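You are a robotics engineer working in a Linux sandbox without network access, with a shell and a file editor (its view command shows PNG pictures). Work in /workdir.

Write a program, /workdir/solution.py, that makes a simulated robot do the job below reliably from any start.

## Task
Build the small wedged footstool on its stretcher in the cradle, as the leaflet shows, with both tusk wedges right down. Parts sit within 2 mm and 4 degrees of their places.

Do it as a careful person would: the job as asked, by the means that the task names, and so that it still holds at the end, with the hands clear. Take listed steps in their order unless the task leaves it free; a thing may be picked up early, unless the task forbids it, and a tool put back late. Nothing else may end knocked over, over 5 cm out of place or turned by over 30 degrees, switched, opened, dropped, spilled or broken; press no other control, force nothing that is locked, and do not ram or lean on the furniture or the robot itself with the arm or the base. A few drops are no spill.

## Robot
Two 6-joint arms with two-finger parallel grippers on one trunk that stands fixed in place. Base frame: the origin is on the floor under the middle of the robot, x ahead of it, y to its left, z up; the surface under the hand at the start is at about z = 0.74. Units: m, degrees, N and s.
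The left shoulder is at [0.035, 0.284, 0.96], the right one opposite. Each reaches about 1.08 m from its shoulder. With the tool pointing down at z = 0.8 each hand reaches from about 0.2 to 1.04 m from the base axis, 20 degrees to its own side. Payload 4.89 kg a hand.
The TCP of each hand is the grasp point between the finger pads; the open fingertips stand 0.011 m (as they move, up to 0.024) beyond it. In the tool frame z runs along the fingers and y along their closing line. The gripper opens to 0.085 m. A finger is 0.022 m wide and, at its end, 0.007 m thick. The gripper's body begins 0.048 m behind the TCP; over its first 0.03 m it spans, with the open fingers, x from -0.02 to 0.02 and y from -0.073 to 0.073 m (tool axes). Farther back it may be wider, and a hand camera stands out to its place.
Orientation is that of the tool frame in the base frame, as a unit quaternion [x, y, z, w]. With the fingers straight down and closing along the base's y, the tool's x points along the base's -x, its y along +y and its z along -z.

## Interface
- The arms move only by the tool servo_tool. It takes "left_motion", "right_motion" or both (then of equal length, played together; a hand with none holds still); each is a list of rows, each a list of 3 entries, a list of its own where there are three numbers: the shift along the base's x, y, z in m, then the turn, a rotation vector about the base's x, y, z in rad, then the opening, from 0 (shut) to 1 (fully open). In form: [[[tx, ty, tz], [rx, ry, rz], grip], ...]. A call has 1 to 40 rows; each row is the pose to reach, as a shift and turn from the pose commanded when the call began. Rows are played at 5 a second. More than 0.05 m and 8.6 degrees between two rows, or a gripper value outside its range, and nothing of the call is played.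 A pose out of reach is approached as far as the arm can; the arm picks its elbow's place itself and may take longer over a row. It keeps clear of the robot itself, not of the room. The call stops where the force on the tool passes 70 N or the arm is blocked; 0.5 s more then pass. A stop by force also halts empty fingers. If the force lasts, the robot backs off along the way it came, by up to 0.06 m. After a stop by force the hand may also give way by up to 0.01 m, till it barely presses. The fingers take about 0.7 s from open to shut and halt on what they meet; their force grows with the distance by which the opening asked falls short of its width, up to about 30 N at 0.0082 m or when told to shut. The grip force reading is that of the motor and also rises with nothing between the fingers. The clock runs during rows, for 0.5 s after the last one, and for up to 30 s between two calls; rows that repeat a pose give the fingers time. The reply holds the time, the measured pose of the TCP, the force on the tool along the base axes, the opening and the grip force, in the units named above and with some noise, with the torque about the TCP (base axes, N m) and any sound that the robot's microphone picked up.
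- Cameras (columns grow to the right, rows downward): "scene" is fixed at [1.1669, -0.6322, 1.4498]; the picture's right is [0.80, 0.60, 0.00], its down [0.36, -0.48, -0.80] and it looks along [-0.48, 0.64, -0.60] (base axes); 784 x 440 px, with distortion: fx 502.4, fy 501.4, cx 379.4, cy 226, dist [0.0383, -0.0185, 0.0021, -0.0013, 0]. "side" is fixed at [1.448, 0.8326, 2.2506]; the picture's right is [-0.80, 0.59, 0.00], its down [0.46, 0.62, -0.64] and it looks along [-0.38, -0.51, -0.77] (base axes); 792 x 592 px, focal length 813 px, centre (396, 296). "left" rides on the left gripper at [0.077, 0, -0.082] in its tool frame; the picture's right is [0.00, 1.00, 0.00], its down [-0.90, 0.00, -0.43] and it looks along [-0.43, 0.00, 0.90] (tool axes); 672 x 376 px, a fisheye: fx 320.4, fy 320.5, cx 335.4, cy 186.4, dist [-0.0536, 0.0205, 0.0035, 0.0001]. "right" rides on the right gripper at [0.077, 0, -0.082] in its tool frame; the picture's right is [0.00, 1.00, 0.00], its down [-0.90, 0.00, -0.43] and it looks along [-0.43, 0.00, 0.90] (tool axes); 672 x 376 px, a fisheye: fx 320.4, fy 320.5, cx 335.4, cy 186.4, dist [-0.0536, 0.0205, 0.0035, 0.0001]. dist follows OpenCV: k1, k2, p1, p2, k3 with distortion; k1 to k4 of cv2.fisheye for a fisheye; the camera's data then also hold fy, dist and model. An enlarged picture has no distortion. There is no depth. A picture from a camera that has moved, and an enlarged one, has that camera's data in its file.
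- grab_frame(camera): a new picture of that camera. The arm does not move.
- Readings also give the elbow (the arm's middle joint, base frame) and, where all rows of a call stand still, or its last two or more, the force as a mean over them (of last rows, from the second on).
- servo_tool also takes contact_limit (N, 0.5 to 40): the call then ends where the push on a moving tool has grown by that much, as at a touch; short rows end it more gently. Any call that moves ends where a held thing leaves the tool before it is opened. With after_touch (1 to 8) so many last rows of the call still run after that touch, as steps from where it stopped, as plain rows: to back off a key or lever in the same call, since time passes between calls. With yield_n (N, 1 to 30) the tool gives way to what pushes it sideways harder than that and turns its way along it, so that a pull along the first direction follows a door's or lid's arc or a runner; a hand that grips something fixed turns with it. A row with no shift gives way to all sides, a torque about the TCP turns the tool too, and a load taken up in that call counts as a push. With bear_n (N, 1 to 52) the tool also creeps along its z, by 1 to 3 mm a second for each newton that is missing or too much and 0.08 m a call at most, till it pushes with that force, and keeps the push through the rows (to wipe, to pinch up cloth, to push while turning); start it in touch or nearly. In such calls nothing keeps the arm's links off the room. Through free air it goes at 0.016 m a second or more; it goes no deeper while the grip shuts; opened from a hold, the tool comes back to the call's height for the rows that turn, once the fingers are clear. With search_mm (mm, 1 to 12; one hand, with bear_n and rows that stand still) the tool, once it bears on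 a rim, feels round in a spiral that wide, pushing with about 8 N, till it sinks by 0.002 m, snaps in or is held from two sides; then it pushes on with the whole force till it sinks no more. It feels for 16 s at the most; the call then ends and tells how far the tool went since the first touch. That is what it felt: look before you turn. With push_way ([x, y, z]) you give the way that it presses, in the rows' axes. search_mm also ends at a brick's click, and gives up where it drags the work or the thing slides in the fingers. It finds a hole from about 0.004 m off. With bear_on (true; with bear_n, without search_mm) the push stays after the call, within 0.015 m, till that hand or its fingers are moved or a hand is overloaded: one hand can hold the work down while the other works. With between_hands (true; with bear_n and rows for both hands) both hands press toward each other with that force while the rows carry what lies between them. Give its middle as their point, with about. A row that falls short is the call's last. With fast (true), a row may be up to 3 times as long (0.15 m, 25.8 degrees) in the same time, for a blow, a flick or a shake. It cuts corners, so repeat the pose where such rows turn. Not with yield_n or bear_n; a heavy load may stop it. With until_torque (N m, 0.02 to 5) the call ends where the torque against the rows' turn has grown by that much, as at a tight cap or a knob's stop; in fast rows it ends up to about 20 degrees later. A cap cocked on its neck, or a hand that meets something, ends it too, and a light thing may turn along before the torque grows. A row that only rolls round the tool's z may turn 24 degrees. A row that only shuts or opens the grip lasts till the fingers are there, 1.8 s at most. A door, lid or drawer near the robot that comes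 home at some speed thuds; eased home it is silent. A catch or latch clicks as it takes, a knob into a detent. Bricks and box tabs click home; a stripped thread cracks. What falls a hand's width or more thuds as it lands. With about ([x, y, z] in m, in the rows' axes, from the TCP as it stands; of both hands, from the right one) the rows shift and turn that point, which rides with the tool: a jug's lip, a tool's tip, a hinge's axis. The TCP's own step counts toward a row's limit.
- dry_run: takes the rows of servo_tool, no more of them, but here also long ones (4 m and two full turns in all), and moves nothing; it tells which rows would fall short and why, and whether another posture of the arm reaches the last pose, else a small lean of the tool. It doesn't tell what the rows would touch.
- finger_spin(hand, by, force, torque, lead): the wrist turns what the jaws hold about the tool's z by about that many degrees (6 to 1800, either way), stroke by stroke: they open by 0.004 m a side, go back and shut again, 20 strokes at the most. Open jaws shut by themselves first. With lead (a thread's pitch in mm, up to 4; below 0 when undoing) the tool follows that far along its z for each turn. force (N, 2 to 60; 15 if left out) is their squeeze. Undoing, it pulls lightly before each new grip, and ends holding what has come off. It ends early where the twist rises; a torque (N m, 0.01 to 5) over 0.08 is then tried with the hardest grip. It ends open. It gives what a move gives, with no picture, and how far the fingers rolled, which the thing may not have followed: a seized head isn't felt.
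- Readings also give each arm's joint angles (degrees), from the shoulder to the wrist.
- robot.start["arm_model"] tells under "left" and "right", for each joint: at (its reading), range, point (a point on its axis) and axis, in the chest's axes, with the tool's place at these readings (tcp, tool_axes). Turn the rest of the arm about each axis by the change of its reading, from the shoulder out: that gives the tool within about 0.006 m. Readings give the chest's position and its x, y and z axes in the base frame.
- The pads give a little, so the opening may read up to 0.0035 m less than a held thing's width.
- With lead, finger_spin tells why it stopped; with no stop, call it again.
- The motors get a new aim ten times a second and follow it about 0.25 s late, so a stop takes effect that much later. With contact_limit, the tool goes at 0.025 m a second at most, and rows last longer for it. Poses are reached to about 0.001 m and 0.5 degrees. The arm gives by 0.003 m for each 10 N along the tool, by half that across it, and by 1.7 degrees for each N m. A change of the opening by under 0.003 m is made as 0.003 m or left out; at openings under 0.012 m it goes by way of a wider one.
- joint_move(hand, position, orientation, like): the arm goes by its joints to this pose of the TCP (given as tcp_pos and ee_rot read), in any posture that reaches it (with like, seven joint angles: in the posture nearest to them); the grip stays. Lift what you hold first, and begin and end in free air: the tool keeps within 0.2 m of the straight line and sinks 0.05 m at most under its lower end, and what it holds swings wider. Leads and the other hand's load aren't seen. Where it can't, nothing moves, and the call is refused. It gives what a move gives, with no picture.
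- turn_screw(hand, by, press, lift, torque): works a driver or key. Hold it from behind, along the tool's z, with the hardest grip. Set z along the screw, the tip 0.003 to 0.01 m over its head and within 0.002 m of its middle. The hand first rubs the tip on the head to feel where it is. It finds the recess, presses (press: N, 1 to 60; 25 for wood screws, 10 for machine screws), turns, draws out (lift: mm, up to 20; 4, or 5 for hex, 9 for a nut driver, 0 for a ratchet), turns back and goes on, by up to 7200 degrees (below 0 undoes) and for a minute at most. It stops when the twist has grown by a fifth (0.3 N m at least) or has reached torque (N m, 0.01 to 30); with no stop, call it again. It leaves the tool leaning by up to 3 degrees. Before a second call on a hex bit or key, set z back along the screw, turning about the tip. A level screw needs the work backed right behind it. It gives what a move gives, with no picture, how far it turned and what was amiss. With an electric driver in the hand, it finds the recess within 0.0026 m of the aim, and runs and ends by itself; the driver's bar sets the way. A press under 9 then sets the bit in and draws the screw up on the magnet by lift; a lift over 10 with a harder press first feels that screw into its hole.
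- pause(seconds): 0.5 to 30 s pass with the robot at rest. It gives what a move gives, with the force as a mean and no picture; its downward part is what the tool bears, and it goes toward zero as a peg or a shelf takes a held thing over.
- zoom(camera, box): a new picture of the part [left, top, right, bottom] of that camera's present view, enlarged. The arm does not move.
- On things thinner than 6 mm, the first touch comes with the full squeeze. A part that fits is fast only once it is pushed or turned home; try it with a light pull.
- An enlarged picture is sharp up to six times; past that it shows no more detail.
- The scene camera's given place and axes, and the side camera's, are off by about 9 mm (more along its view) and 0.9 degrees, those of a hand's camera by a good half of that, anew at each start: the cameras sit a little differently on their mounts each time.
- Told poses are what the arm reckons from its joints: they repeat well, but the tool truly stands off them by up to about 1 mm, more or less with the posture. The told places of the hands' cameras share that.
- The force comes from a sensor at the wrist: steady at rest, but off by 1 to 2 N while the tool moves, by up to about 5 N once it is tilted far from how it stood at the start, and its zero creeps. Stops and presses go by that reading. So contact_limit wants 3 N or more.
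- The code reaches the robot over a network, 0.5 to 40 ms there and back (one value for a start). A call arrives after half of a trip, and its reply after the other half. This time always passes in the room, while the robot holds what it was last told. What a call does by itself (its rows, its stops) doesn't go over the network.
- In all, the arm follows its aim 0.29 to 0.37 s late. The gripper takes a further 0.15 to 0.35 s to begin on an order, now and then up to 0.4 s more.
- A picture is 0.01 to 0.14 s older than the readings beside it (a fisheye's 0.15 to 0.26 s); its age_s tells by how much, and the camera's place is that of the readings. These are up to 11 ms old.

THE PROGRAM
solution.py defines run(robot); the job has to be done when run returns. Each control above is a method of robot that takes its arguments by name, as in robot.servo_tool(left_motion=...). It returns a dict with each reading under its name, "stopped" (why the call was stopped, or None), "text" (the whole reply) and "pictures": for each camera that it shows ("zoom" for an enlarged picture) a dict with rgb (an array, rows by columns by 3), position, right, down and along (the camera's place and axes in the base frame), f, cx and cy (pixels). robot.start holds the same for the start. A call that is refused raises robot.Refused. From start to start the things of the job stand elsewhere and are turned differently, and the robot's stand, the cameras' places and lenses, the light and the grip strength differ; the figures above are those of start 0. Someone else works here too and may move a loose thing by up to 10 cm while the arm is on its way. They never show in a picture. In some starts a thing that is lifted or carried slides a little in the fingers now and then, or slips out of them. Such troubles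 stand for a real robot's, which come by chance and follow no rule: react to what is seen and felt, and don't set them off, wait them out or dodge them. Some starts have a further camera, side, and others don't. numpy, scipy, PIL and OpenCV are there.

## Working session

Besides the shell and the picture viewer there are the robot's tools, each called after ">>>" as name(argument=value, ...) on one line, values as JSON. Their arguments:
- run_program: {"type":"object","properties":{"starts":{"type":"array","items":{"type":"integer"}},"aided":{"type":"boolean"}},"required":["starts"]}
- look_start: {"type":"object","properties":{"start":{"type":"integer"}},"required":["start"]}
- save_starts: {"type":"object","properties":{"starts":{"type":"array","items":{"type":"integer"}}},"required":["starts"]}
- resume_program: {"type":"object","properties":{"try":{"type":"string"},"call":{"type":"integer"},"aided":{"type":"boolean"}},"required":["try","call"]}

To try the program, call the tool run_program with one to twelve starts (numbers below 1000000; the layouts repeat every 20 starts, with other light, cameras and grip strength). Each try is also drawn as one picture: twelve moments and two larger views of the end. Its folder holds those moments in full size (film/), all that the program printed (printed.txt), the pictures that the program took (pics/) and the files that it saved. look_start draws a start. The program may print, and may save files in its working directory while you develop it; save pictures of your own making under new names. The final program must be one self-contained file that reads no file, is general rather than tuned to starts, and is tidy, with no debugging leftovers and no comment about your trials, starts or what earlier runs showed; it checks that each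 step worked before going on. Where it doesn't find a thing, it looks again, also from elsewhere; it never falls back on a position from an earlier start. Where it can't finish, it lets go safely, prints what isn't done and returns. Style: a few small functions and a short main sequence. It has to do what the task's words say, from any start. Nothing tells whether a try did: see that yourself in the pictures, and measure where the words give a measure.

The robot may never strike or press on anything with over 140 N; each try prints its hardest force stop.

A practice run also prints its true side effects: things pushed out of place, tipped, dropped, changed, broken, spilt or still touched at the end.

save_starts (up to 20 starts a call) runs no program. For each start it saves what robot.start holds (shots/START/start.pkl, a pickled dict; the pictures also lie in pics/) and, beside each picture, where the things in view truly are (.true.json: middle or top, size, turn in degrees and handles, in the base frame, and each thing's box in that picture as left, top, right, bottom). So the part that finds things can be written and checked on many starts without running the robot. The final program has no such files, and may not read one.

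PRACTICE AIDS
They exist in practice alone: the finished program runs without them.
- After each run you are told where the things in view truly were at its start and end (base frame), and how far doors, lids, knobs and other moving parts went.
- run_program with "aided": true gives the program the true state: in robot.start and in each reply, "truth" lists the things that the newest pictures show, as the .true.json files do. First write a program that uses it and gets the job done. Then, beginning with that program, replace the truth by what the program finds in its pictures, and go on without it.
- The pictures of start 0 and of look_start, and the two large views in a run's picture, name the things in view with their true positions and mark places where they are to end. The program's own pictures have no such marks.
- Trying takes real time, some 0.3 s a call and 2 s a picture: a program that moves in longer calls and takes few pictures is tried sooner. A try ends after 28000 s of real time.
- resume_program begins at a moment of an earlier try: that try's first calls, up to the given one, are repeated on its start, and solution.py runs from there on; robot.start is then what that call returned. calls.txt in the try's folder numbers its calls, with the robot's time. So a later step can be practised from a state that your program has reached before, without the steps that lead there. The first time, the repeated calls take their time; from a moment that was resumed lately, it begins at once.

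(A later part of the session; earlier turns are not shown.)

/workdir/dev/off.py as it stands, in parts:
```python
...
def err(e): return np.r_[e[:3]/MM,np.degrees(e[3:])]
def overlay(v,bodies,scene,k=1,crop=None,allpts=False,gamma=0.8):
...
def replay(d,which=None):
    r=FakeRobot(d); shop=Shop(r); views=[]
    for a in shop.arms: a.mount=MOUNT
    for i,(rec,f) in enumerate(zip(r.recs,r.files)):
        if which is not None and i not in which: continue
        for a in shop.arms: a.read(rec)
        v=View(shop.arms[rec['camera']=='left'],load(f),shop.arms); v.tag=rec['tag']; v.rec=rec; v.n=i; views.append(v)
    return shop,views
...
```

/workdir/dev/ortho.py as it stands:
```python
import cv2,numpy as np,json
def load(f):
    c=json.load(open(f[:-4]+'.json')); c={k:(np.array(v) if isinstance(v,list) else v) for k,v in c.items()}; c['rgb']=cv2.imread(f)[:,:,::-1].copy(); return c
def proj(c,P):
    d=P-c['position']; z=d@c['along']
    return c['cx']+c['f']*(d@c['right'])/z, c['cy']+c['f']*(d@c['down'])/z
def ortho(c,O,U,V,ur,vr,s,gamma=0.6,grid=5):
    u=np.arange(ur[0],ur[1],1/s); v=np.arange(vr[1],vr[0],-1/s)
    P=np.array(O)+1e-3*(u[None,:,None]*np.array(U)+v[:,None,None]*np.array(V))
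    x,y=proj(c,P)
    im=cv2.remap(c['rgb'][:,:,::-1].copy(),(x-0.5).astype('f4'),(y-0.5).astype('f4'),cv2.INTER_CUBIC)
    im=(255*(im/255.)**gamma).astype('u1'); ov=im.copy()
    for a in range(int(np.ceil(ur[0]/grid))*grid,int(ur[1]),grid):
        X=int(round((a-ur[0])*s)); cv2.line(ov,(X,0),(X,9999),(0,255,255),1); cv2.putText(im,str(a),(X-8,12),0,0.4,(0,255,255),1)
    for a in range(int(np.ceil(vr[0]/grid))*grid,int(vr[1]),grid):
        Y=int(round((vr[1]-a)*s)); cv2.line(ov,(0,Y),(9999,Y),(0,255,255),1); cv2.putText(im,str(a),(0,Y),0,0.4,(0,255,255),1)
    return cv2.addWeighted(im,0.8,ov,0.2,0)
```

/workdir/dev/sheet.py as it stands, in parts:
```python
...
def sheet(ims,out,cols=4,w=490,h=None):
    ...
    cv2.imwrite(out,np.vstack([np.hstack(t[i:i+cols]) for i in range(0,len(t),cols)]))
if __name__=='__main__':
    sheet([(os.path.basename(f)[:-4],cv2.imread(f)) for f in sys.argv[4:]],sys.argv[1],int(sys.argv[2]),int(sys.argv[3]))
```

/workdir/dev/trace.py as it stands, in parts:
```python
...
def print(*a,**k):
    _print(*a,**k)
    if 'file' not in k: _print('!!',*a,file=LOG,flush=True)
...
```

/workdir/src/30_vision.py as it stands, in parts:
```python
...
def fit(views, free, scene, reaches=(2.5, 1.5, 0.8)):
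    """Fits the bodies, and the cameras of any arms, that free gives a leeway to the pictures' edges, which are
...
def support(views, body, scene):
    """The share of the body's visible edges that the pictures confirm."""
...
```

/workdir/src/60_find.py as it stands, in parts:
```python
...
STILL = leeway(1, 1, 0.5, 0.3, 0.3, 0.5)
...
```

```bash
cd /workdir && cat src/30_vision.py; cat dev/build.sh dev/rec.py dev/trace.py dev/lg.sh dev/pics.sh dev/ed.py dev/off.py
```

```text
# ---------------------------------------------------------------- vision

class Body:
    """A shape at a pose: in the base frame, or in the tool frame of the arm that holds it."""

    def __init__(self, name, shape, at=None):
        self.name, self.shape, self.at, self.holder = name, shape, at, None

    def frame(self, view):
        """The frame that the pose is given in, as it stood for a picture."""
        return view.tools[self.holder] if self.holder else np.eye(4)

    def placed(self, view):
        return self.frame(view) @ self.at

    def settle(self):
        """Takes a free body that seems all but level to be so; tells whether it is."""
        level = not self.holder and apart(self.at, levelled(self.at))[1] < 2
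        if level:
            self.at = levelled(self.at)
        return level


class View:
    """An undistorted picture by a hand's camera, with the hands as they stood when it was taken."""

    def __init__(self, arm, picture, arms):
        self.arm, self.told, self.sway = arm, camera_pose(picture), np.zeros(6)
        self.focal, self.centre = picture['f'], np.array([picture['cx'], picture['cy']]) - 0.5
        self.image = cv2.GaussianBlur(np.asarray(picture['rgb'], np.float32), (0, 0), 1.0)
        self.extent = np.array(self.image.shape[1::-1])
        self.tools = {each: each.tool for each in arms}
        self.hands = [Body('hand', hand_shape(round(each.gap), each is not arm), each.tool) for each in arms]
        self.map_edges()

    @property
    def at(self):
        return self.told @ nudged(np.eye(4), self.arm.mount_error + self.sway)

    def project(self, points):
        local = apply(inv(self.at), points)
        return self.focal * local[..., :2] / np.maximum(local[..., 2:], 0.01) + self.centre

    def visible_edges(self, body, scene):
        """Those edge points of the body that lie in the picture, hidden by neither a body nor a hand."""
        points = apply(body.placed(self), body.shape.edges)
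        pixels = self.project(points)
        seen = ((pixels > 6) & (pixels < self.extent - 7)).all(1)
        for other in dict.fromkeys([body] + scene + self.hands):
            back = inv(other.placed(self))
            seen[seen] = ~other.shape.hides((back @ self.at)[:3, 3], apply(back, points[seen]))
        return np.flatnonzero(seen)

    def map_edges(self, explained=()):
        """Notes, for twelve directions, how far each pixel is from an edge that faces that way and that
        belongs to none of the explained bodies."""
        image = np.log(cv2.GaussianBlur(self.image, (0, 0), 1.0) + 30) * 1000
        slopes = [cv2.Sobel(image, cv2.CV_32F, *order).astype(np.int16) for order in ((1, 0), (0, 1))]
        edges = cv2.Canny(*slopes, 130, 260, L2gradient=True)
        for body in explained:
            chosen = self.visible_edges(body, explained)
            strokes = body.shape.edges[chosen, None] + body.shape.tangents[chosen, None] * [[-0.5], [0.5]]
            cv2.polylines(edges, np.int32(self.project(apply(body.placed(self), strokes)) + 0.5), False, 0, 5)
        rows, columns = np.nonzero(edges)
        doubled = ((slopes[0][rows, columns] + 1j * slopes[1][rows, columns]) ** 2).sum(1)
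        plain = np.ones((12, *edges.shape), np.uint8)
        plain[:, rows, columns] = np.abs(np.angle(doubled * np.exp(-1j * np.arange(12)[:, None] * np.pi / 6))) > 0.5
        self.edge_distances = np.uint8([np.minimum(cv2.distanceTransform(way, cv2.DIST_L2, 3), 255) for way in plain])
        self.edge_distances[:, [0, -1]] = self.edge_distances[:, :, [0, -1]] = 255

    def likeness(self, shape, seen, reach):
        """For each pose in the camera's frame, the share of the shape's edges with one like them within reach."""
        seen = np.float32(seen)
        aspect = shape.aspects[np.argmin(np.einsum('nji,nj->ni', seen[:, :3, :3], seen[:, :3, 3]) @ DIRECTIONS.T, 1)]
        x, y, z = apply(seen, np.float32(shape.edges)[aspect]).T
        dx, dy, dz = (np.float32(shape.tangents)[aspect] @ seen[:, :3, :3].swapaxes(1, 2)).T
        scale = self.focal / np.maximum(z, 0.01)
        column = np.clip(x * scale + self.centre[0] + 0.5, 0, self.extent[0] - 1).astype(int)
        row = np.clip(y * scale + self.centre[1] + 0.5, 0, self.extent[1] - 1).astype(int)
        way = np.rint(np.arctan2(z * dx - x * dz, y * dz - z * dy) * 12 / np.pi).astype(int)
        alike, unlike = (np.maximum(1 - self.edge_distances[(way + k) % 12, row, column] / (reach * MM * scale + 1), 0)
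                         for k in (0, 6))
        return (alike - 0.5 * unlike).mean(0)

    def edge_offsets(self, pixels, normals, reach):
        """Offset (px) of the likeliest edge along each normal within its reach, and its clarity (0 to 1)."""
        steps = np.arange(-int(reach.max()) - 3, int(reach.max()) + 4)
        along = normals[:, ::-1] * [1, -1]
        lines = pixels[:, None] + steps[:, None] * normals[:, None]
        colours = np.mean([cv2.remap(self.image, (lines + k * along[:, None]).astype(np.float32), None,
                                     cv2.INTER_LINEAR, borderMode=cv2.BORDER_REPLICATE) for k in (-3, -1, 1, 3)], 0)
        slope = np.linalg.norm(colours[:, 2:] - colours[:, :-2], axis=2)
        before, here, after = slope[:, :-2], slope[:, 1:-1], slope[:, 2:]
        offsets = steps[2:-2] + 0.5 * (after - before) / np.maximum(2 * here - before - after, 1e-6)
        contrast = here / (np.linalg.norm(colours[:, 2:-2], axis=2) + 60)
        clarity = contrast ** 2 / (contrast ** 2 + 0.03 ** 2)
        clarity *= (here >= before) & (here > after) & (np.abs(offsets) < reach[:, None])
        best = np.arange(len(pixels)), np.argmax(clarity * np.exp(-(offsets / reach[:, None]) ** 2), axis=1)
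        return offsets[best] * (clarity[best] > 0), clarity[best]

    def match(self, body, chosen, reach):
        """Matches chosen edge points: misses (m), clarities, a pixel's size there (m), and how the misses
        depend on a nudge of the body and of the camera."""
        placed, eye = body.placed(self), self.at
        points = apply(placed, body.shape.edges[chosen])
        local = apply(inv(eye), points)
        across = unit(np.cross(local, body.shape.tangents[chosen] @ placed[:3, :3].T @ eye[:3, :3]))
        pixel = local[:, 2] / self.focal * np.linalg.norm(across[:, :2], axis=1) + 1e-9
        offsets, clarity = self.edge_offsets(self.project(points), unit(across[:, :2]), np.clip(reach / pixel, 2, 80))
        frame = eye[:3, :3].T @ placed[:3, :3] @ body.at[:3, :3].T
        lever = body.shape.edges[chosen] @ body.at[:3, :3].T
        by_body = np.hstack([across @ frame, np.cross(lever, across @ frame)])
        return offsets * pixel, clarity, pixel, by_body, -np.hstack([across, np.cross(local, across)])


SEEN = 0.42
SWAY = leeway(0.25, 0.25, 0.25, 0.03, 0.03, 0.03)
MOUNT_PLAY = leeway(5, 5, 5, 0.6, 0.6, 0.6)


def fit(views, free, scene, reaches=(2.5, 1.5, 0.8)):
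    """Fits the bodies, and the cameras of any arms, that free gives a leeway to the pictures' edges, which are
    sought within ever shorter reaches (mm)."""
    bodies = [item for item in free if isinstance(item, Body)]
    slots = {item: np.arange(6) + 6 * i for i, item in enumerate([*free, *views])}
    prior = np.concatenate([free.get(item, SWAY) for item in slots]) ** -2.0
    moved = np.zeros(len(prior))
    for view in views:
        view.sway = np.zeros(6)
    for reach in np.array(reaches) * MM:
        pairs = [(view, body, view.visible_edges(body, scene)) for view in views for body in bodies]
        for _ in range(3):
            normal, pull = np.diag(prior), -prior * moved
            for view, body, chosen in (pair for pair in pairs if len(pair[2])):
                miss, clarity, pixel, by_body, by_camera = view.match(body, chosen, reach)
                items = [item for item in (body, view, view.arm) if item in slots]
                slot = np.concatenate([slots[item] for item in items])
                rows = np.hstack([by_body] + [by_camera] * (len(items) - 1))
                scale = np.maximum(reach / 2.5, 0.8 * pixel)
                weight = clarity / (1 + (miss / scale) ** 2) ** 2 / (1.5 * scale) ** 2
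                normal[np.ix_(slot, slot)] += rows.T * weight @ rows
                pull[slot] += rows.T @ (weight * miss)
            step = np.linalg.solve(normal, pull)
            moved += step
            for item, slot in slots.items():
                if item in bodies:
                    item.at = nudged(item.at, step[slot])
                elif item in views:
                    item.sway += step[slot]
                else:
                    item.mount_error += step[slot]


def support(views, body, scene):
    """The share of the body's visible edges that the pictures confirm."""
    confirmed, total = 0, 10
    for view in views:
        chosen = view.visible_edges(body, scene)
        if len(chosen):
            miss, clarity, pixel, _, _ = view.match(body, chosen, 0.8 * MM)
            confirmed += body.shape.weights[chosen] @ (clarity * np.exp(-(miss / np.maximum(0.5 * MM, 1.2 * pixel)) ** 2))
            total += body.shape.weights[chosen].sum()
    return confirmed / total


def scattered(at, spread, count):
    return nudged(at, RNG.normal(size=(count, 6)) * spread)


def sift(rate, poses, stride, reach):
    """Lets many guessed poses climb toward a higher rating in ever shorter random strides, dropping the poorest
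    as they go. The best come first."""
    for count, rounds in ((1500, 8), (400, 15), (120, 25), (40, 30)):
        scores = np.concatenate([rate(poses[i:i + 2000], reach) for i in range(0, len(poses), 2000)])
        best = np.argsort(-scores)[:min(count, len(poses) // 3)]
        poses, scores = poses[best], scores[best]
        for _ in range(rounds):
            tried = scattered(poses, stride * (RNG.random((len(poses), 6)) < 0.5), len(poses))
            rated = rate(tried, reach)
            poses[rated > scores], scores = tried[rated > scores], np.maximum(rated, scores)
        stride, reach = stride * 0.55, reach * 0.6
    return poses[np.argsort(-scores)]


def rating(views, body):
    """Rates poses of the body by all the pictures."""
    return lambda poses, reach: sum(view.likeness(body.shape, inv(view.at) @ body.frame(view) @ poses, reach)
                                    for view in views)


def best_fit(views, body, scene, guesses, play):
    """Fits the body from each guess and keeps the best pose, a level one in doubt; tells its support."""
    results = []
    for guess in guesses:
        body.at = guess
        fit(views, {body: play}, scene)
        confirmed = support(views, body, scene)
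        results.append((confirmed + 0.04 * body.settle(), confirmed, body.at))
    _, confirmed, body.at = max(results, key=lambda result: result[0])
    return confirmed


def track(views, body, scene, play):
    """Follows a body that has moved by about the play at most; tells whether it is there."""
    before = body.at
    nearby = [sift(rating(views, body), scattered(before, spread, 2000), spread / 2, 8)[0]
              for spread in (play, play * [1, 1, 1, 0, 0, 0])]
    found = best_fit(views, body, scene, [before] + nearby, play / 3) > SEEN
    if not found:
        body.at = before
    return found


def calibrate(views, jig):
    """Finds how the cameras sit on their mounts: the jig is sought in each picture alone, then all are reconciled."""
    play = {jig: leeway(15, 15, 15, 0.02, 0.02, 1.5), **{view.arm: MOUNT_PLAY for view in views}}
    marks = []
    for view in views:
        alone = sift(rating([view], jig), scattered(jig.at, play[jig], 1000), leeway(4, 4, 4, 0.4, 0.4, 0.5), 16)[0]
        points = JIG.edges[view.visible_edges(jig, [])][::10]
        marks.append((view, points, view.project(apply(alone, points))))

    def misses(steps, guess=jig.at):
        for item, step in zip(play, steps.reshape(-1, 6)):
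            if item is jig:
                jig.at = nudged(guess, step * play[jig])
            else:
                item.mount_error = step * MOUNT_PLAY
        return np.concatenate([steps] + [(view.project(apply(jig.at, points)) - pixels).ravel() / 3
                                         for view, points, pixels in marks])

    misses(least_squares(misses, np.zeros(6 * len(play)), loss='soft_l1').x)
    fit(views, play, [], (6, 4, 3, 2))


def camera_pose(picture):
    axes = np.column_stack([picture[key] for key in ('right', 'down', 'along')])
    return pose(picture['position'], turn_of(axes))


#!/bin/bash
cd /workdir; cat src/*.py "$@" > solution.py; python -m py_compile solution.py && wc -l solution.py
# ---- dev recorder
import pickle, time
np.set_printoptions(precision=2,suppress=True,linewidth=200)
LOG=open('log.txt','w')
def log(*a): print(*a,file=LOG,flush=True)
def show(at): return np.r_[at[:3,3]/MM,turn_of(at)]
def things(r):
    t=r.get('truth'); return (t['things'] if isinstance(t,dict) else t) or []
class Recorder:
    def __init__(s,robot):
        s.r=robot; s.start=robot.start; s.Refused=robot.Refused; s.f=open('zooms.pkl','wb'); s.n=0; s.last=robot.start; s.tag=''; s.truth=things(robot.start)
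    def __getattr__(s,name):
        def call(**kw):
            r=getattr(s.r,name)(**kw); s.last={**s.last,**r}
            if things(r): s.truth=things(r)
            if name=='zoom':
                pickle.dump(dict({k:v for k,v in s.last.items() if k!='pictures'},camera=kw['camera'],tag=s.tag),s.f); s.f.flush()
                log(s.last['time_s'],'ZOOM',s.n,kw['camera'],s.tag,'f',r['pictures']['zoom']['f']); s.n+=1
            if name=='servo_tool':
                a='left' if 'left_motion' in kw else 'right'
                extra=[l for l in r['text'].split('\n') if not l.startswith(('left','right','chest','time'))]
                log('   ',r['time_s'],a,len(kw[a+'_motion']),kw.get('contact_limit',''),np.array(r[a+'_tcp_pos'])/MM,'F',r[a+'_wrist_force'],'gap',r[a+'_finger_gap'],r[a+'_grip_force'],*extra)
            return r
        return call
# ---- dev tracing
import functools, traceback
G=globals(); DEV={}
def fmt(a):
    if isinstance(a,(Body,Arm)): return a.name
    if isinstance(a,Grasp): return 'grasp(%s w%g c%.0f)'%(show(a.at).round(),a.width,a.cost)
    if isinstance(a,Goal): return 'goal(%s %s)'%(a.base.name,show(a.offset).round())
    if isinstance(a,Plan): return 'plan(%.0f %s)'%(a.cost,' '.join(map(fmt,a[1:])))
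    if isinstance(a,list): return '['+' '.join(filter(None,map(fmt,a[:3])))+']' if a and isinstance(a[0],Body) else ''
    if isinstance(a,(bool,int,float,np.bool_,np.floating)): return '%.2f'%a if isinstance(a,(float,np.floating)) else str(a)
    return ''
def true_of(b,at):
    c=[o for o in DEV['robot'].truth if b.name in o['name'] and ('jig' in o['name'])==(b.name=='jig')]
    if not c: return ''
    o=min(c,key=lambda o:np.linalg.norm(at[:3,3]-o['centre'])); return 'err %s true %s yaw %s tilt %s'%(((at[:3,3]-o['centre'])/MM).round(1),o['centre'],o['yaw'],o['tilt'])
def traced(name):
    f=G[name]
    def g(*a,**k):
        log('>',name,*filter(None,map(fmt,a))); t=time.process_time()
        if name in('overview','survey','inspect','seek','take','sight'): DEV['robot'].tag=name
        r=f(*a,**k)
        if name=='overview': DEV['robot'].tag='survey'
        if fmt(r): log('<',name,fmt(r),'%.1fs'%(time.process_time()-t))
        return r
    G[name]=g
for n in 'overview survey seek search inspect take release sight lower bring slide_on press drive_wedge stand_clear'.split():
    if n in G: traced(n)
_best_fit=best_fit
def best_fit(views,body,scene,guesses,play):
    b=body.at; r=_best_fit(views,body,scene,guesses,play); at=body.placed(views[-1])
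    log('    fit',body.name,'held' if body.holder else '',len(guesses),'sup %.2f'%r,'moved',np.r_[step_between(b,body.at)[:3]/MM,np.degrees(step_between(b,body.at)[3:])].round(1),true_of(body,at)); return r
_next_step=next_step
def next_step(shop):
    s=_next_step(shop); DEV['shop']=shop
    F=shop.stretcher.at
    log('== STEP','t',DEV['robot'].last['time_s'],'str',show(inv(shop.jig.at@CRADLE)@F).round(1))
    for p in shop.parts[1:]:
        if apart(p.at,F)[0]<160:
            side=int(p is not shop.seat and (inv(F)@p.at)[0,3]>0); H=F@HOMES[p.shape][side]
            log('      ',p.name,side,show(inv(H)@p.shape.like(p.at,H)).round(1))
    pickle.dump(dict(n=DEV['robot'].n,at=[b.at for b in [shop.jig,shop.leaflet]+shop.parts],err=[a.mount_error for a in shop.arms]),DEV['states']); DEV['states'].flush()
    return s
_print=print
def print(*a,**k):
    _print(*a,**k)
    if 'file' not in k: _print('!!',*a,file=LOG,flush=True)
_run=run
def run(robot):
    DEV['robot']=r=Recorder(robot); DEV['states']=open('states.pkl','wb')
    _run(r); print('time',r.last['time_s'],'pictures',r.n,'cpu %.0f'%time.process_time())
#!/bin/bash
grep -v "ZOOM" $1/log.txt | awk '!/^    [0-9]/ || / [0-9]+ [0-9]+ \[/ || /stopped|sound/' | sed 's/; the commanded pose.*//; s/the force on the tool changed by as much as was asked/TOUCH/; s/  */ /g' | cut -c1-${2:-170}
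#!/bin/bash
d=$1; c=$2; w=$3; shift 3; F=($(ls $d/pics/*zoom.png | sort -V)); L=""; for i in "$@"; do L="$L ${F[$i]}"; done; python /workdir/dev/sheet.py /tmp/s.png $c $w $L
def edit(f,*pairs):
    f='/workdir/'+f; s=open(f).read()
    for a,b in pairs:
        assert a in s,(f,a)
        s=s.replace(a,b)
    open(f,'w').write(s)
def swap(f,start,end,new):
    f='/workdir/'+f; s=open(f).read(); a=s.index(start); b=s.index(end,a+1) if end else len(s)
    open(f,'w').write(s[:a]+new+s[b:])
import glob,json,sys,os,pickle,time
sys.path.insert(0,'/workdir/dev')
exec(''.join(open(f).read() for f in sorted(glob.glob('/workdir/src/*.py'))))
from ortho import load
from sheet import sheet
np.set_printoptions(precision=2,suppress=True,linewidth=200)
def show(at): return np.r_[at[:3,3]/MM,turn_of(at)]
def err(e): return np.r_[e[:3]/MM,np.degrees(e[3:])]
def overlay(v,bodies,scene,k=1,crop=None,allpts=False,gamma=0.8):
    im=(255*(np.clip(v.image[:,:,::-1],0,255)/255)**gamma).astype('u1'); im=cv2.resize(im,None,fx=k,fy=k,interpolation=cv2.INTER_CUBIC); P=[]
    for b in bodies:
        ch=np.arange(len(b.shape.edges)) if allpts else v.visible_edges(b,scene)
        if not len(ch): continue
        miss,cl,px,_,_=v.match(b,ch,0.8*MM)
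        p=(v.project(apply(b.placed(v.tools),b.shape.edges[ch]))+0.5)*k-0.5; P.append(p)
        for q,m,c,x in zip(p,miss,cl,px):
            if abs(q).max()<1e4: cv2.circle(im,(int(q[0]*16),int(q[1]*16)),16,(0,255,0) if c>0.3 and abs(m)<max(0.4*MM,x) else (0,0,255),-1,cv2.LINE_AA,4)
    if crop and P:
        P=np.vstack(P); a=np.maximum(P.min(0)-crop,0).astype(int); b=(P.max(0)+crop).astype(int); im=im[a[1]:b[1],a[0]:b[0]]
    return im
class FakeRobot:
    def __init__(s,d):
        s.d=d; s.recs=[]
        with open(d+'/zooms.pkl','rb') as f:
            try:
                while 1: s.recs.append(pickle.load(f))
            except EOFError: pass
        s.files=sorted(glob.glob(d+'/pics/*zoom.png'),key=lambda f:int(os.path.basename(f).split('_')[0])); s.start=s.recs[0]
    def grab_frame(s,camera): return {'pictures':{camera:load(s.d+'/pics/000_%s.png'%camera)}}
MOUNT=np.eye(4); MOUNT[:3,:3]=Rotation.from_matrix(np.array([[0,1,0],[-0.9028,0,-0.43],[-0.43,0,0.9028]]).T).as_matrix(); MOUNT[:3,3]=[0.0772,0,-0.081]
def replay(d,which=None):
    r=FakeRobot(d); shop=Shop(r); views=[]
    for a in shop.arms: a.mount=MOUNT
    for i,(rec,f) in enumerate(zip(r.recs,r.files)):
        if which is not None and i not in which: continue
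        for a in shop.arms: a.read(rec)
        v=View(shop.arms[rec['camera']=='left'],load(f),shop.arms); v.tag=rec['tag']; v.rec=rec; v.n=i; views.append(v)
    return shop,views
def things(r):
    t=r.get('truth'); return (t['things'] if isinstance(t,dict) else t) or []
```

```bash
cd /workdir && dev/lg.sh runs/012_start4 200 | tail -130; cat runs/012_start4/printed.txt
```

```text
 fit seat 3 sup 0.84 moved [ 0.1 -0.1 0.6 0.1 -0. -0. ] err [-0.7 -0.5 -1.5] true [0.905, 0.315, 0.772] yaw 90.0 tilt 0
 fit wedge 3 sup 0.80 moved [ 0.1 -0.3 0. 0.1 -0. -0.3] err [-0.3 -1.1 -0.3] true [0.94, -0.27, 0.788] yaw 90.0 tilt 0
 fit wedge 3 sup 0.82 moved [-0. -0.1 0.2 0.1 -0. -0.3] err [-0.4 -1. -0.2] true [0.94, -0.21, 0.788] yaw 90.0 tilt 0
 fit leaflet 3 sup 0.70 moved [ 0.5 -0.6 2.7 0. -0. -0. ] 
== STEP t 69.5 str [ 0.1 -0. 0.3 -0. -0. -0. ]
> bring [end end]
> inspect right [end] 2
 fit end 3 sup 0.76 moved [ 0.2 0.1 -0.4 -0. -0. -0.1] err [-0.4 -0.4 -1. ] true [0.78, -0.245, 0.826] yaw 90.0 tilt 0
> take right end grasp([ -0. 0. 54. 127. 127. 0.] w18 c0)
 fit end 3 sup 0.77 moved [ 0.1 -0.1 0. 0. -0. 0. ] err [-0.3 -0.5 -0.9] true [0.78, -0.245, 0.826] yaw 90.0 tilt 0
 102.4 right 15 6 [ 779.6 -245.8 878.9] F [0.0, 0.0, 0.3] gap 0.0283 0.0
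> lower right end goal(jig [ -20. -147. 74. 0. 0. 90.])
> sight right end goal(jig [ -20. -147. 74. 0. 0. 90.])
 fit end held 3 sup 0.77 moved [ 0.2 -0. -0.8 -0.2 0. -0.1] err [-0.2 -0.8 -0.2] true [0.84, -0.126, 0.831] yaw 90.0 tilt 1
 113.5 right 8 6 [ 840.2 -127.5 878.9] F [0.1, 0.4, 0.0] gap 0.0179 42.2 stopped in row 6 (right hand): TOUCH
< lower True 0.3s
> release right end
> inspect right [end]
 fit end 3 sup 0.80 moved [-0.1 0.1 -0.5 -0.2 0. -0.1] err [-0.1 -0.4 -0.9] true [0.84, -0.127, 0.826] yaw 90.0 tilt 0
== STEP t 130.9 str [ 0.5 0.2 0.2 0. -0. -0. ]
 end 0 [63. 0.5 0. -0. -0. 0. ]
> slide_on end 0
> inspect right [end stretcher] 2
 fit end 3 sup 0.79 moved [ 0.1 -0.2 0.1 0. 0. -0. ] err [ 0.1 -0.7 -0.8] true [0.84, -0.127, 0.826] yaw 90.0 tilt 0
 fit stretcher 3 sup 0.78 moved [ 0.1 -0.1 -0.1 0. 0. 0. ] err [-0.4 -0.5 -1.1] true [0.84, 0.02, 0.828] yaw 90.0 tilt 0
> take right end grasp([ 0. -0. 54. -127. 127. 0.] w18 c0)
 fit end 3 sup 0.78 moved [-0. 0. 0. -0. -0. -0.] err [ 0.1 -0.6 -0.8] true [0.84, -0.127, 0.826] yaw 90.0 tilt 0
 152.1 right 15 6 [ 840.5 -127.4 878.8] F [-0.4, 0.0, 0.4] gap 0.0283 0.2
 162.8 left 5 12 [840. 159.2 841.9] F [0.0, 0.1, 0.0] gap 0.0 34.3
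> sight right end goal(stretcher [-84. 0. -2. 0. 0. 180.])
 fit end held 3 sup 0.77 moved [ 0.2 -0.1 -0.5 -0.2 -0.1 -0.1] err [-0.1 -0.6 -0.3] true [0.84, -0.127, 0.826] yaw 90.0 tilt 0
 169.4 right 22 9 [840.2 -76.8 878.5] F [-0.4, -0.7, 0.0] gap 0.0179 42.4
 171.7 right 8 9 [839.8 -63.8 878.7] F [0.0, -3.2, -0.1] gap 0.0179 42.9
> release right end
> inspect right [stretcher end]
 fit stretcher 3 sup 0.69 moved [-0.1 0.5 0.5 0. 0. -0. ] err [-0.5 -0.4 -0.7] true [0.84, 0.02, 0.828] yaw 90.0 tilt 0
 fit end 3 sup 0.76 moved [ 0.2 1.4 -0.5 -0.3 0.1 -0. ] err [-0.7 -0.4 -0.6] true [0.84, -0.064, 0.826] yaw 90.0 tilt 0
== STEP t 198.2 str [ 0.6 0. 0.4 0. -0. -0. ]
 end 0 [ 0.1 -0.3 0.2 -0. 0. -0.1]
> bring [end]
> inspect left [end] 2
 fit end 3 sup 0.73 moved [ 0.2 0.1 -0.3 -0. -0. -0. ] err [-0.4 -0.3 -1.4] true [0.755, 0.31, 0.826] yaw -180.0 tilt 0
> take left end grasp([ 0. -0. 54. -127. 127. 0.] w18 c0)
 fit end 3 sup 0.74 moved [-0.1 0.2 0. 0. 0. 0. ] err [-0.5 -0.1 -1.4] true [0.755, 0.31, 0.826] yaw -180.0 tilt 0
 226.8 left 16 6 [754.9 310. 878.6] F [-0.4, -0.2, 0.4] gap 0.0276 0.0
> lower left end goal(jig [-20. 148. 74. -0. -0. -90.])
> sight left end goal(jig [-20. 148. 74. -0. -0. -90.])
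 fit end held 3 sup 0.79 moved [-0.3 0.3 -0.6 0. -0.1 -0. ] err [ 0.4 0.7 -1.4] true [0.839, 0.166, 0.832] yaw 90.0 tilt 0
 247.2 left 8 6 [839. 167.1 878.5] F [-0.4, -0.2, 0.1] gap 0.0179 42.8 stopped in row 6 (left hand): TOUCH
< lower True 0.3s
> release left end
> inspect left [end]
 fit end 3 sup 0.78 moved [-0.4 -1. -0.3 0.2 0.2 -0.1] err [-0.1 -0.8 -1.1] true [0.839, 0.167, 0.826] yaw 90.0 tilt 0
== STEP t 264.6 str [ 0.1 0.3 0.5 -0. -0. -0. ]
 end 0 [ 0.1 -0.3 0.2 -0. 0. -0.1]
 end 1 [62.5 0.6 -0.4 0. 0. -0.1]
> slide_on end 1
> inspect left [end stretcher] 2
 fit end 3 sup 0.77 moved [-0.1 0.2 0.1 0. 0. -0. ] err [-0.3 -0.7 -1. ] true [0.839, 0.167, 0.826] yaw 90.0 tilt 0
 fit stretcher 3 sup 0.75 moved [ 0.1 -0.1 -0.2 0. 0. -0.1] err [-0.4 -0.5 -1. ] true [0.84, 0.02, 0.828] yaw 90.0 tilt 0
> take left end grasp([ -0. 0. 54. 127. 127. 0.] w18 c0)
 fit end 3 sup 0.78 moved [-0. 0.1 -0. -0. -0. 0.1] err [-0.3 -0.6 -1. ] true [0.839, 0.167, 0.826] yaw 90.0 tilt 0
 284.7 left 15 6 [838.4 166.1 878.6] F [0.1, 0.1, 0.3] gap 0.0281 0.1
 295.6 right 5 12 [ 839.6 -119.5 843. ] F [-0.3, -0.6, -0.3] gap 0.0 34.7
> sight left end goal(stretcher [84. 0. -2. 0. 0. 0.])
 fit end held 3 sup 0.81 moved [ 0.1 0.2 -0.1 -0.1 -0. -0.1] err [-0.4 0.4 -0.9] true [0.839, 0.166, 0.826] yaw 90.0 tilt 0
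 303.1 left 22 9 [839.9 116.1 879. ] F [0.0, 0.7, -0.3] gap 0.0179 42.6
 305.4 left 8 9 [840.2 102.8 879.8] F [-0.5, 4.2, -1.2] gap 0.0179 42.4
> release left end
> inspect left [stretcher end end]
 fit stretcher 3 sup 0.64 moved [-0.3 0.1 0. 0. -0. -0.2] err [-0.5 -0.4 -1.2] true [0.84, 0.02, 0.828] yaw 90.0 tilt 0
 fit end 3 sup 0.74 moved [ 0.2 -0.5 -0.5 0. -0. -0. ] err [-0.5 0. -1.1] true [0.84, -0.065, 0.826] yaw 90.0 tilt 1
 fit end 3 sup 0.77 moved [-0.2 -1.1 -1.7 0.1 -0.1 -0.1] err [-0.7 -0.4 -1.5] true [0.841, 0.104, 0.826] yaw 90.0 tilt 0
== STEP t 335.4 str [-0. 0.1 -0.1 -0. -0. -0.2]
 end 0 [0.6 0.1 0.2 0. 0. 0.1]
 end 1 [ 0. -0.5 0. -0. 0. -0. ]
> bring [wedge wedge]
> inspect right [stretcher] 2
 fit stretcher 3 sup 0.62 moved [-0. -0.5 0.6 -0. -0. 0. ] err [-0.4 -1. -0.8] true [0.84, 0.02, 0.828] yaw 90.0 tilt 0
> inspect right [wedge] 2
 fit wedge 3 sup 0.86 moved [ 0. 0.5 -0.5 0. -0. 0.1] err [-0.3 -0.6 -0.9] true [0.94, -0.27, 0.788] yaw 90.0 tilt 0
> take right wedge grasp([ 5. 0. 40. 180. 0. 0.] w16 c0)
 fit wedge 3 sup 0.82 moved [-0.1 -0.2 0. 0. 0. 0. ] err [-0.4 -0.9 -0.8] true [0.94, -0.27, 0.788] yaw 90.0 tilt 0
 374.4 right 15 6 [ 939.9 -266. 826.9] F [-0.1, 0.0, 0.4] gap 0.0255 0.0
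> lower right wedge goal(stretcher [-104. 0. 2. 0. 0. 180.])
> sight right wedge goal(stretcher [-104. 0. 2. 0. 0. 180.])
 fit wedge held 2 sup 0.67 moved [-0.1 -0. -0.3 -0. 0.1 -0. ] err [-0.3 0. -0.8] true [0.84, -0.085, 0.922] yaw -90.0 tilt 0
 fit wedge held 3 sup 0.72 moved [-1.4 0. 2. 0.6 0.5 0.3] err [-0.4 1.4 -2.8] true [0.84, -0.085, 0.922] yaw -90.0 tilt 0
 412.1 right 22 6 [840.5 -92.8 908.6] F [-0.2, 0.2, 0.0] gap 0.0161 43.4
 415.0 right 11 6 [840.6 -91.8 887.7] F [0.2, -0.1, 0.1] gap 0.0161 43.0
< lower True 0.3s
> release right wedge
> inspect right [wedge stretcher]
 fit wedge 3 sup 0.41 moved [-0.3 1.4 1. -0. 0.2 0. ] err [ 0. -0.3 19. ] true [0.84, -0.084, 0.829] yaw -90.0 tilt 0
!! Mishap: the wedge is not where it should be
> stand_clear
> survey
> overview
 fit stretcher 3 sup 0.67 moved [ 0.1 -0. -0.3 0. -0. 0.1] 
 fit end 3 sup 0.75 moved [ 0.1 0.1 0.2 0. -0. 0.2] err [-0.6 -0.1 -0.8] true [0.84, -0.065, 0.826] yaw 90.0 tilt 1
 fit end 3 sup 0.77 moved [ 0.1 -0.4 0.1 0. -0. 0. ] err [-0.7 -0.9 -1. ] true [0.841, 0.104, 0.826] yaw 90.0 tilt 0
 fit seat 3 sup 0.84 moved [ 0.2 0. 0.3 0. -0. 0. ] err [-0.5 -0.4 -0.9] true [0.905, 0.315, 0.772] yaw 90.0 tilt 0
 fit wedge 3 sup 0.47 moved [-3.4 20.8 0.3 0. 0.2 0. ] err [-3.4 19.1 18.7] true [0.84, -0.084, 0.829] yaw -90.0 tilt 0
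 fit wedge 3 sup 0.82 moved [ 0.5 -0.1 -0.3 0. -0. 0.2] err [-0.3 -1.1 -0.3] true [0.94, -0.21, 0.788] yaw 90.0 tilt 0
 fit leaflet 3 sup 0.73 moved [ 1.2 0.4 3.6 -0. -0. -0.1] 
== STEP t 511.2 str [-0.2 -0.2 0.3 -0. -0. -0.1]
 end 0 [ 0.3 -0.3 0.2 -0. 0. 0.1]
 end 1 [-0. -0.4 0. 0. 0. -0.2]
 wedge 0 [-18.3 -3.1 18.9 -0. 0. -0.2]
> bring [wedge]
!! Mishap: the wedge cannot be taken where it lies
> stand_clear
> survey
> overview
 fit stretcher 3 sup 0.63 moved [-0. -0.2 -0.1 0. -0. -0. ] 
 fit end 3 sup 0.74 moved [-0. -0.1 -0.3 0. -0. -0. ] err [-0.7 0. -0.1] true [0.84, -0.065, 0.826] yaw 90.0 tilt 1
 fit end 3 sup 0.77 moved [ 0.1 -0.2 -0.1 0. -0. 0.1] err [-0.8 -0.8 -0.2] true [0.841, 0.104, 0.826] yaw 90.0 tilt 0
 fit seat 3 sup 0.82 moved [-0. -0.2 0.4 0. -0. 0. ] err [-0.7 -0.3 -0.1] true [0.905, 0.315, 0.772] yaw 90.0 tilt 0
 fit wedge 3 sup 0.43 moved [-0.3 -0.2 0. 0. -0. 0. ] err [-3.8 18.9 19.4] true [0.84, -0.084, 0.829] yaw -90.0 tilt 0
 fit wedge 3 sup 0.81 moved [-0. 0. -0.2 0. -0. -0.6] err [-0.3 -0.9 0.3] true [0.94, -0.21, 0.788] yaw 90.0 tilt 0
 fit leaflet 3 sup 0.70 moved [ 1. 0.4 2.6 0. -0. -0.1] 
== STEP t 592.8 str [-0.3 -0.3 0.1 -0. -0. -0.1]
 end 0 [ 0.2 -0.4 0.3 -0. 0. 0.1]
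 end 1 [ 0.1 -0.3 0. 0. 0. -0.1]
 wedge 0 [-18.3 -3.4 19.1 -0. 0. -0.1]
> bring [wedge]
!! Mishap: the wedge cannot be taken where it lies
> stand_clear
> stand_clear
!! time 592.8 pictures 73 cpu 63
Mishap: the wedge is not where it should be
Mishap: the wedge cannot be taken where it lies
Mishap: the wedge cannot be taken where it lies
time 592.8 pictures 73 cpu 63
```

```bash
cd /workdir && dev/lg.sh runs/012_start0 170 | awk '/bring \[wedge wedge\]/{p=1} p' | sed 's/ true .*//' 
```

```text
> bring [wedge wedge]
> inspect right [stretcher] 2
 fit stretcher 3 sup 0.61 moved [-0.5 -0.1 1.2 -0. 0. 0. ] err [-0.8 -1.5 -1.5]
> inspect right [wedge] 2
 fit wedge 3 sup 0.87 moved [ 0.4 0. -0.4 0. -0. 0.1] err [ 0.1 -1.3 -1.8]
> take right wedge grasp([ 8. 0. 40. 179. -0. -16.] w16 c2)
 fit wedge 3 sup 0.84 moved [ 0.1 -0.3 0.1 0. 0. -0. ] err [ 0.1 -1.6 -1.8]
 363.9 right 16 6 [ 840.4 -253.4 827. ] F [-0.4, 1.2, 2.7] gap 0.0259 0.2
> lower right wedge goal(stretcher [104. 0. 2. 0. 0. 0.])
> sight right wedge goal(stretcher [104. 0. 2. 0. 0. 0.])
 fit wedge held 2 sup 0.67 moved [-0.7 0. 0.3 -0.1 -0. -0. ] err [-0.5 -1.5 -2.1]
 fit wedge held 3 sup 0.67 moved [-0.1 0. 0.2 -0. 0. -0. ] err [-0.5 -1.6 -2.2]
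 386.4 right 22 6 [739.4 83.4 907.2] F [-0.6, 1.3, -0.7] gap 0.0161 29.6
 390.4 right 17 6 [739.5 81.1 871.5] F [-0.5, 0.9, -0.2] gap 0.0161 29.9
< lower True 0.3s
> release right wedge
> inspect right [wedge stretcher]
 fit wedge 3 sup 0.63 moved [-0.4 2.9 -0.8 0.1 0.1 -0.1] err [ 0.2 1.4 -1.2]
 fit stretcher 3 sup 0.68 moved [ 0.1 1.1 -0.2 0. -0. 0.2] err [-0.2 -0.3 -1.8]
== STEP t 407.9 str [ 0.1 0.3 0.6 0. -0. 0.4]
 end 0 [ 1.3 0.1 -0.7 -0. 0. -0.2]
 end 1 [-0.7 -0. -0.8 0. 0. -0.1]
 wedge 1 [ 2.2 -0.1 0.8 0. -0. 0.1]
> drive_wedge wedge 1
 422.4 left 12 10 [739.4 77.6 886.1] F [0.2, 0.4, 1.8] gap 0.0 20.2 stopped in row 10 (left hand): TOUCH
> inspect left [stretcher end end]
 fit stretcher 3 sup 0.61 moved [ 0.6 -0.4 -0.5 0. -0. 0.1] err [ 0.4 -0.6 -2.2]
 fit end 3 sup 0.71 moved [ 0.2 0. 0.4 -0. -0. 0.1] err [-0.4 -0.4 -2. ]
 fit end 3 sup 0.68 moved [0.2 0.8 0.5 0. 0. 0.1] err [ 0.4 -0.1 -2. ]
 fit wedge 3 sup 0.68 moved [ 0.6 0.3 -0.2 0. -0. -0.6] err [ 0.6 -0.4 -1.4]
== STEP t 439.7 str [-0.1 -0.3 0.1 0. -0. 0.4]
 end 0 [ 1.1 -0.2 0.2 -0. -0. -0.2]
 end 1 [ 0.2 0.2 0.1 0. 0. -0. ]
 wedge 1 [ 0.6 -0.1 0.2 0. 0. -0.6]
> bring [wedge]
> inspect right [stretcher] 2
 fit stretcher 3 sup 0.61 moved [-0.9 -0.2 0.3 -0. 0. -0.1] err [-0.5 -0.6 -1.9]
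> inspect right [wedge] 2
 fit wedge 3 sup 0.85 moved [-0.2 0.6 0.1 -0. 0. -0.2] err [-0.5 0.3 -1.1]
> take right wedge grasp([ 8. 0. 40. 179. -0. -16.] w16 c2)
 fit wedge 3 sup 0.86 moved [ 0.1 -1. -0.3 0. 0. -0.2] err [-0.4 -0.7 -1.3]
 470.7 right 16 6 [ 839.3 -313.4 827. ] F [-0.6, 1.6, 0.5] gap 0.0259 0.0
> lower right wedge goal(stretcher [-104. 0. 2. 0. 0. 180.])
> sight right wedge goal(stretcher [-104. 0. 2. 0. 0. 180.])
 fit wedge held 2 sup 0.71 moved [ 0.2 -0. 0.6 -0. 0.1 0. ] err [ 0.3 0.6 -1.9]
 fit wedge held 3 sup 0.73 moved [-0.1 0.2 0.2 0. 0.1 0.3] err [ 0.1 0.7 -2.1]
 508.7 right 22 6 [ 739.8 -144.9 907.6] F [-0.9, 0.6, 0.1] gap 0.0161 30.0
 512.9 right 18 6 [ 740.2 -142.6 870.1] F [-0.8, 1.6, 0.6] gap 0.0161 29.8
< lower True 0.3s
> release right wedge
> inspect right [wedge stretcher]
 fit wedge 3 sup 0.70 moved [-1.1 -1.4 -0.1 -0.1 -0.1 -0.3] err [-1.2 -1.5 -0.4]
 fit stretcher 3 sup 0.60 moved [-0.2 -1.2 0.2 0. 0. 0. ] err [-0.5 -0.7 -1.8]
== STEP t 530.2 str [-1.5 0.5 0.3 0. -0. 0.3]
 end 0 [-0.2 0.7 0. -0. -0. -0.1]
 end 1 [ 1.6 -0.5 -0. 0. 0. 0. ]
 wedge 0 [ 1.1 -1.5 1.5 -0. -0. -0.5]
 wedge 1 [ 2. -0.8 0. 0. 0. -0.6]
> drive_wedge wedge 1
 545.7 left 11 10 [739.2 76. 886.4] F [0.0, 0.5, 2.7] gap 0.0 19.7 stopped in row 9 (left hand): TOUCH
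> inspect left [stretcher end end]
 fit stretcher 3 sup 0.60 moved [ 0.7 0.3 -0.4 0. -0. 0.1] err [ 0.3 -0.5 -2.4]
 fit end 3 sup 0.69 moved [-0.4 -0.3 -0.4 0. 0. 0.1] err [ 0.4 -0.8 -2.4]
 fit end 3 sup 0.75 moved [ 0.2 -0.7 -0.4 0. -0. -0. ] err [ 0.8 0.2 -2.5]
 fit wedge 3 sup 0.60 moved [ 0.2 0.6 -0.6 0. -0. -0.5] err [-1.1 -0.8 -0.6]
 fit wedge 3 sup 0.72 moved [0.3 1.4 0.2 0. 0. 0.1] err [ 0.2 0.2 -1.4]
== STEP t 560.8 str [-1. -0.3 -0.3 0. -0. 0.4]
 end 0 [ 0.4 -0.4 0.3 -0. -0. -0.1]
 end 1 [ 0.5 -0.1 0.1 0. 0. -0. ]
 wedge 0 [ 0.8 -2. 1.3 -0. 0. -1.1]
 wedge 1 [ 0.9 0.2 0.5 0. -0. 0.1]
> drive_wedge wedge 0
 579.3 right 12 10 [ 741.4 -139.2 886.2] F [-0.5, 0.1, 1.4] gap 0.0 19.6 stopped in row 10 (right hand): TOUCH
> inspect right [stretcher end end]
 fit stretcher 3 sup 0.63 moved [-0.3 -0.9 0.4 -0. 0. -0.2] err [ 0.1 -1.2 -2.2]
 fit end 3 sup 0.78 moved [-0.3 -1. 0.4 0. 0. -0. ] err [ 0.2 -1.7 -1.9]
 fit end 3 sup 0.78 moved [-0.3 -0.3 0.1 -0. 0. -0.1] err [ 0.6 -1.2 -2.4]
 fit wedge 3 sup 0.63 moved [ 1.5 -0.3 0. -0. -0. 1.2] err [ 0.6 -0.9 -0.8]
 fit wedge 3 sup 0.76 moved [ 0.4 -0.7 -0.4 -0. -0. -0.1] err [ 0.8 -0.6 -2. ]
== STEP t 595.4 str [-1.9 -0. 0.1 0. -0. 0.2]
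 end 0 [ 0.5 -0.2 0.4 -0. -0. 0.1]
 end 1 [ 0.9 0.2 -0. 0. 0. 0. ]
 wedge 0 [ 0.3 -0.3 0.8 -0. 0. 0.1]
 wedge 1 [ 1. -0.1 -0.3 0. 0. 0.2]
> drive_wedge wedge 0
 611.3 right 11 10 [ 741.4 -140. 886.5] F [-0.7, 0.1, 1.4] gap 0.0 20.1 stopped in row 9 (right hand): TOUCH
> inspect right [stretcher end end]
 fit stretcher 3 sup 0.58 moved [-0.3 0. 0.2 0. -0. 0.1] err [-0.2 -1.2 -2.1]
 fit end 3 sup 0.77 moved [-0.2 0.2 0.1 0. 0. -0. ] err [-0. -1.5 -1.7]
 fit end 3 sup 0.78 moved [-0.6 0.1 0.1 0. 0. 0.1] err [-0. -1.1 -2.1]
 fit wedge 3 sup 0.72 moved [-0.4 -0.2 -0.1 0. -0. -0. ] err [ 0. -0.9 -1.8]
 fit wedge 3 sup 0.74 moved [-0.6 -0.1 0.4 -0. 0. 0.1] err [ 0.2 -0.8 -2.5]
== STEP t 627.4 str [-1.9 0.2 0.2 0. -0. 0.3]
 end 0 [ 0.3 -0.3 0.4 -0. -0. -0. ]
 end 1 [ 1. 0.4 0.1 0. -0. -0. ]
 wedge 0 [ 0.2 -0.5 0.1 -0. 0. -0.1]
 wedge 1 [ 0.9 -0.1 -0.1 0. 0. 0.2]
> bring [seat]
> inspect left [stretcher] 2
 fit stretcher 3 sup 0.61 moved [ 0.8 1.6 -1.3 0. -0. 0. ] err [ 0.7 0.3 -3.5]
> inspect left [seat] 2
 fit seat 3 sup 0.77 moved [-0. 0.4 0.6 0. -0. -0. ] err [ 0. -0.3 -1.9]
> take left seat grasp([ -0. 40. 14. 0. 180. 0.] w43 c0)
 fit seat 3 sup 0.78 moved [-0.3 0.2 -0.1 -0. 0. -0. ] err [-0.2 -0.2 -2. ]
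 675.9 left 16 6 [764.1 264.9 784.3] F [0.2, 0.2, 0.3] gap 0.0533 0.0
> lower left seat goal(stretcher [ 0. 0. 62. 0. 0. 0.])
> sight left seat goal(stretcher [ 0. 0. 62. 0. 0. 0.])
 fit seat held 3 sup 0.73 moved [-0. 0.2 0.1 -0. -0.4 0.1] err [ 0.4 0.4 -2.3]
 696.5 left 17 6 [699.4 -31.2 902.1] F [0.0, 0.3, -2.4] gap 0.0427 29.8 stopped in row 15 (left hand): TOUCH
< lower True 0.4s
> release left seat
> inspect left [seat stretcher]
 fit seat 3 sup 0.79 moved [ 0.2 -0.3 -0.2 -0.5 0.1 -0.3] err [-0.2 -0.1 -2.3]
 fit stretcher 3 sup 0.61 moved [-0.4 -0.7 0.6 0. 0. 0. ] err [-0.1 -0.5 -3. ]
== STEP t 715.0 str [-1.2 0.1 -0.6 0. -0. 0.4]
 end 0 [ 1.1 -0.4 1.1 0. -0. -0.1]
 end 1 [ 0.3 0.4 0.8 -0. -0. -0.1]
 seat 0 [ 0.4 0.1 0.5 -0. 0. -0.2]
 wedge 0 [ 1. -0.6 0.8 0. 0. -0.1]
 wedge 1 [ 0.2 -0.1 0.7 -0. 0. 0.1]
> stand_clear
!! time 722.6 pictures 79 cpu 54
```

```bash
cd /workdir && sed -i 's/b.placed(v.tools)/b.placed(v)/' dev/off.py && grep -n "ZOOM\|STEP" runs/012_start0/log.txt | sed -n 50,90p | cut -c1-80 && cat dev/sheet.py && cat > dev/ov.py <<'E'
from off import *
# usage: ov.py run stateIdx names zoomIdx...
d=sys.argv[1]; si=int(sys.argv[2]); which=[int(a) for a in sys.argv[4:]]
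def states(d):
    S=[]
    with open(d+'/states.pkl','rb') as f:
        try:
            while 1: S.append(pickle.load(f))
        except EOFError: pass
    return S
def restore(shop,s):
    for b,a in zip([shop.jig,shop.leaflet]+shop.parts,s['at']): b.at=a
    for a,e in zip(shop.arms,s['err']): a.mount_error=e.copy()
    shop.known=[shop.jig,shop.leaflet]+shop.parts
if __name__=='__main__':
    shop,views=replay(d,which); restore(shop,states(d)[si])
    B=[shop.parts[int(c)] for c in sys.argv[3]]
    fit(views,dict.fromkeys(B,STILL/100),shop.known,(1.5,0.8))
    L=[]
    for v in views:
        print(v.n,err(v.sway),[round(support([v],b,shop.known),2) for b in B])
        cv2.imwrite('/tmp/o%d.png'%v.n,overlay(v,B[:1],shop.known,3,crop=100)); L.append('/tmp/o%d.png'%v.n)
    os.system('python /workdir/dev/sheet.py /tmp/s.png %d %d '%(min(3,len(L)),500)+' '.join(L))
E
```

```text
231:357.6 ZOOM 44 right take f 1146.5
241:379.6 ZOOM 45 right sight f 525.0
254:398.9 ZOOM 46 right inspect f 598.6
256:402.8 ZOOM 47 right inspect f 833.8
258:407.9 ZOOM 48 right inspect f 667.9
261:== STEP t 407.9 str [ 0.1  0.3  0.6  0.  -0.   0.4]
274:429.4 ZOOM 49 left inspect f 823.8
276:433.4 ZOOM 50 left inspect f 591.0
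279:439.7 ZOOM 51 left inspect f 819.2
284:== STEP t 439.7 str [-0.1 -0.3  0.1  0.  -0.   0.4]
292:450.8 ZOOM 52 right inspect f 606.3
294:454.1 ZOOM 53 right inspect f 845.0
298:457.6 ZOOM 54 right inspect f 1782.1
300:461.5 ZOOM 55 right inspect f 1790.6
304:464.6 ZOOM 56 right take f 1139.5
317:502.1 ZOOM 57 right sight f 523.9
330:521.3 ZOOM 58 right inspect f 601.2
332:525.3 ZOOM 59 right inspect f 830.5
334:530.2 ZOOM 60 right inspect f 673.9
337:== STEP t 530.2 str [-1.5  0.5  0.3  0.  -0.   0.3]
351:552.3 ZOOM 61 left inspect f 588.2
353:556.3 ZOOM 62 left inspect f 820.6
355:560.8 ZOOM 63 left inspect f 819.7
361:== STEP t 560.8 str [-1.  -0.3 -0.3  0.  -0.   0.4]
376:585.7 ZOOM 64 right inspect f 595.9
379:591.7 ZOOM 65 right inspect f 824.6
381:595.4 ZOOM 66 right inspect f 667.9
387:== STEP t 595.4 str [-1.9 -0.   0.1  0.  -0.   0.2]
401:617.5 ZOOM 67 right inspect f 595.9
404:623.4 ZOOM 68 right inspect f 823.8
406:627.4 ZOOM 69 right inspect f 826.4
412:== STEP t 627.4 str [-1.9  0.2  0.2  0.  -0.   0.3]
422:641.3 ZOOM 70 left inspect f 676.9
425:647.6 ZOOM 71 left inspect f 606.3
430:654.3 ZOOM 72 left inspect f 998.8
432:658.2 ZOOM 73 left inspect f 689.4
438:669.9 ZOOM 74 left take f 156.7
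448:691.5 ZOOM 75 left sight f 246.7
459:704.5 ZOOM 76 left inspect f 571.5
462:710.5 ZOOM 77 left inspect f 569.1
464:715.0 ZOOM 78 left inspect f 569.1
import cv2,numpy as np,sys,os
def sheet(ims,out,cols=4,w=490,h=None):
    t=[]
    h=h or int(w*max(i.shape[0]/i.shape[1] for _,i in ims))
    for n,i in ims:
        s=min(w/i.shape[1],h/i.shape[0]); i=cv2.resize(i,None,fx=s,fy=s,interpolation=cv2.INTER_AREA if s<1 else cv2.INTER_CUBIC)[:h,:w]
        c=np.zeros((h,w,3),np.uint8); c[:i.shape[0],:i.shape[1]]=i
        cv2.putText(c,n,(3,14),0,0.5,(0,255,255),1); t.append(c)
    while len(t)%cols: t.append(np.zeros((h,w,3),np.uint8))
    cv2.imwrite(out,np.vstack([np.hstack(t[i:i+cols]) for i in range(0,len(t),cols)]))
if __name__=='__main__':
    sheet([(os.path.basename(f)[:-4],cv2.imread(f)) for f in sys.argv[4:]],sys.argv[1],int(sys.argv[2]),int(sys.argv[3]))
```

```bash
cd /workdir && grep -c "== STEP" runs/012_start0/log.txt; cd dev && python ov.py ../runs/012_start0 7 40 58 59 60
```

```text
12
58 [-0.16 -0.03  0.04 -0.   -0.01  0.  ] [np.float64(0.66), np.float64(0.49)]
59 [-0.12  0.09 -0.05 -0.01 -0.01  0.01] [np.float64(0.69), np.float64(0.57)]
60 [-0.09 -0.03  0.04  0.01 -0.01  0.  ] [np.float64(0.0), np.float64(0.63)]
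```

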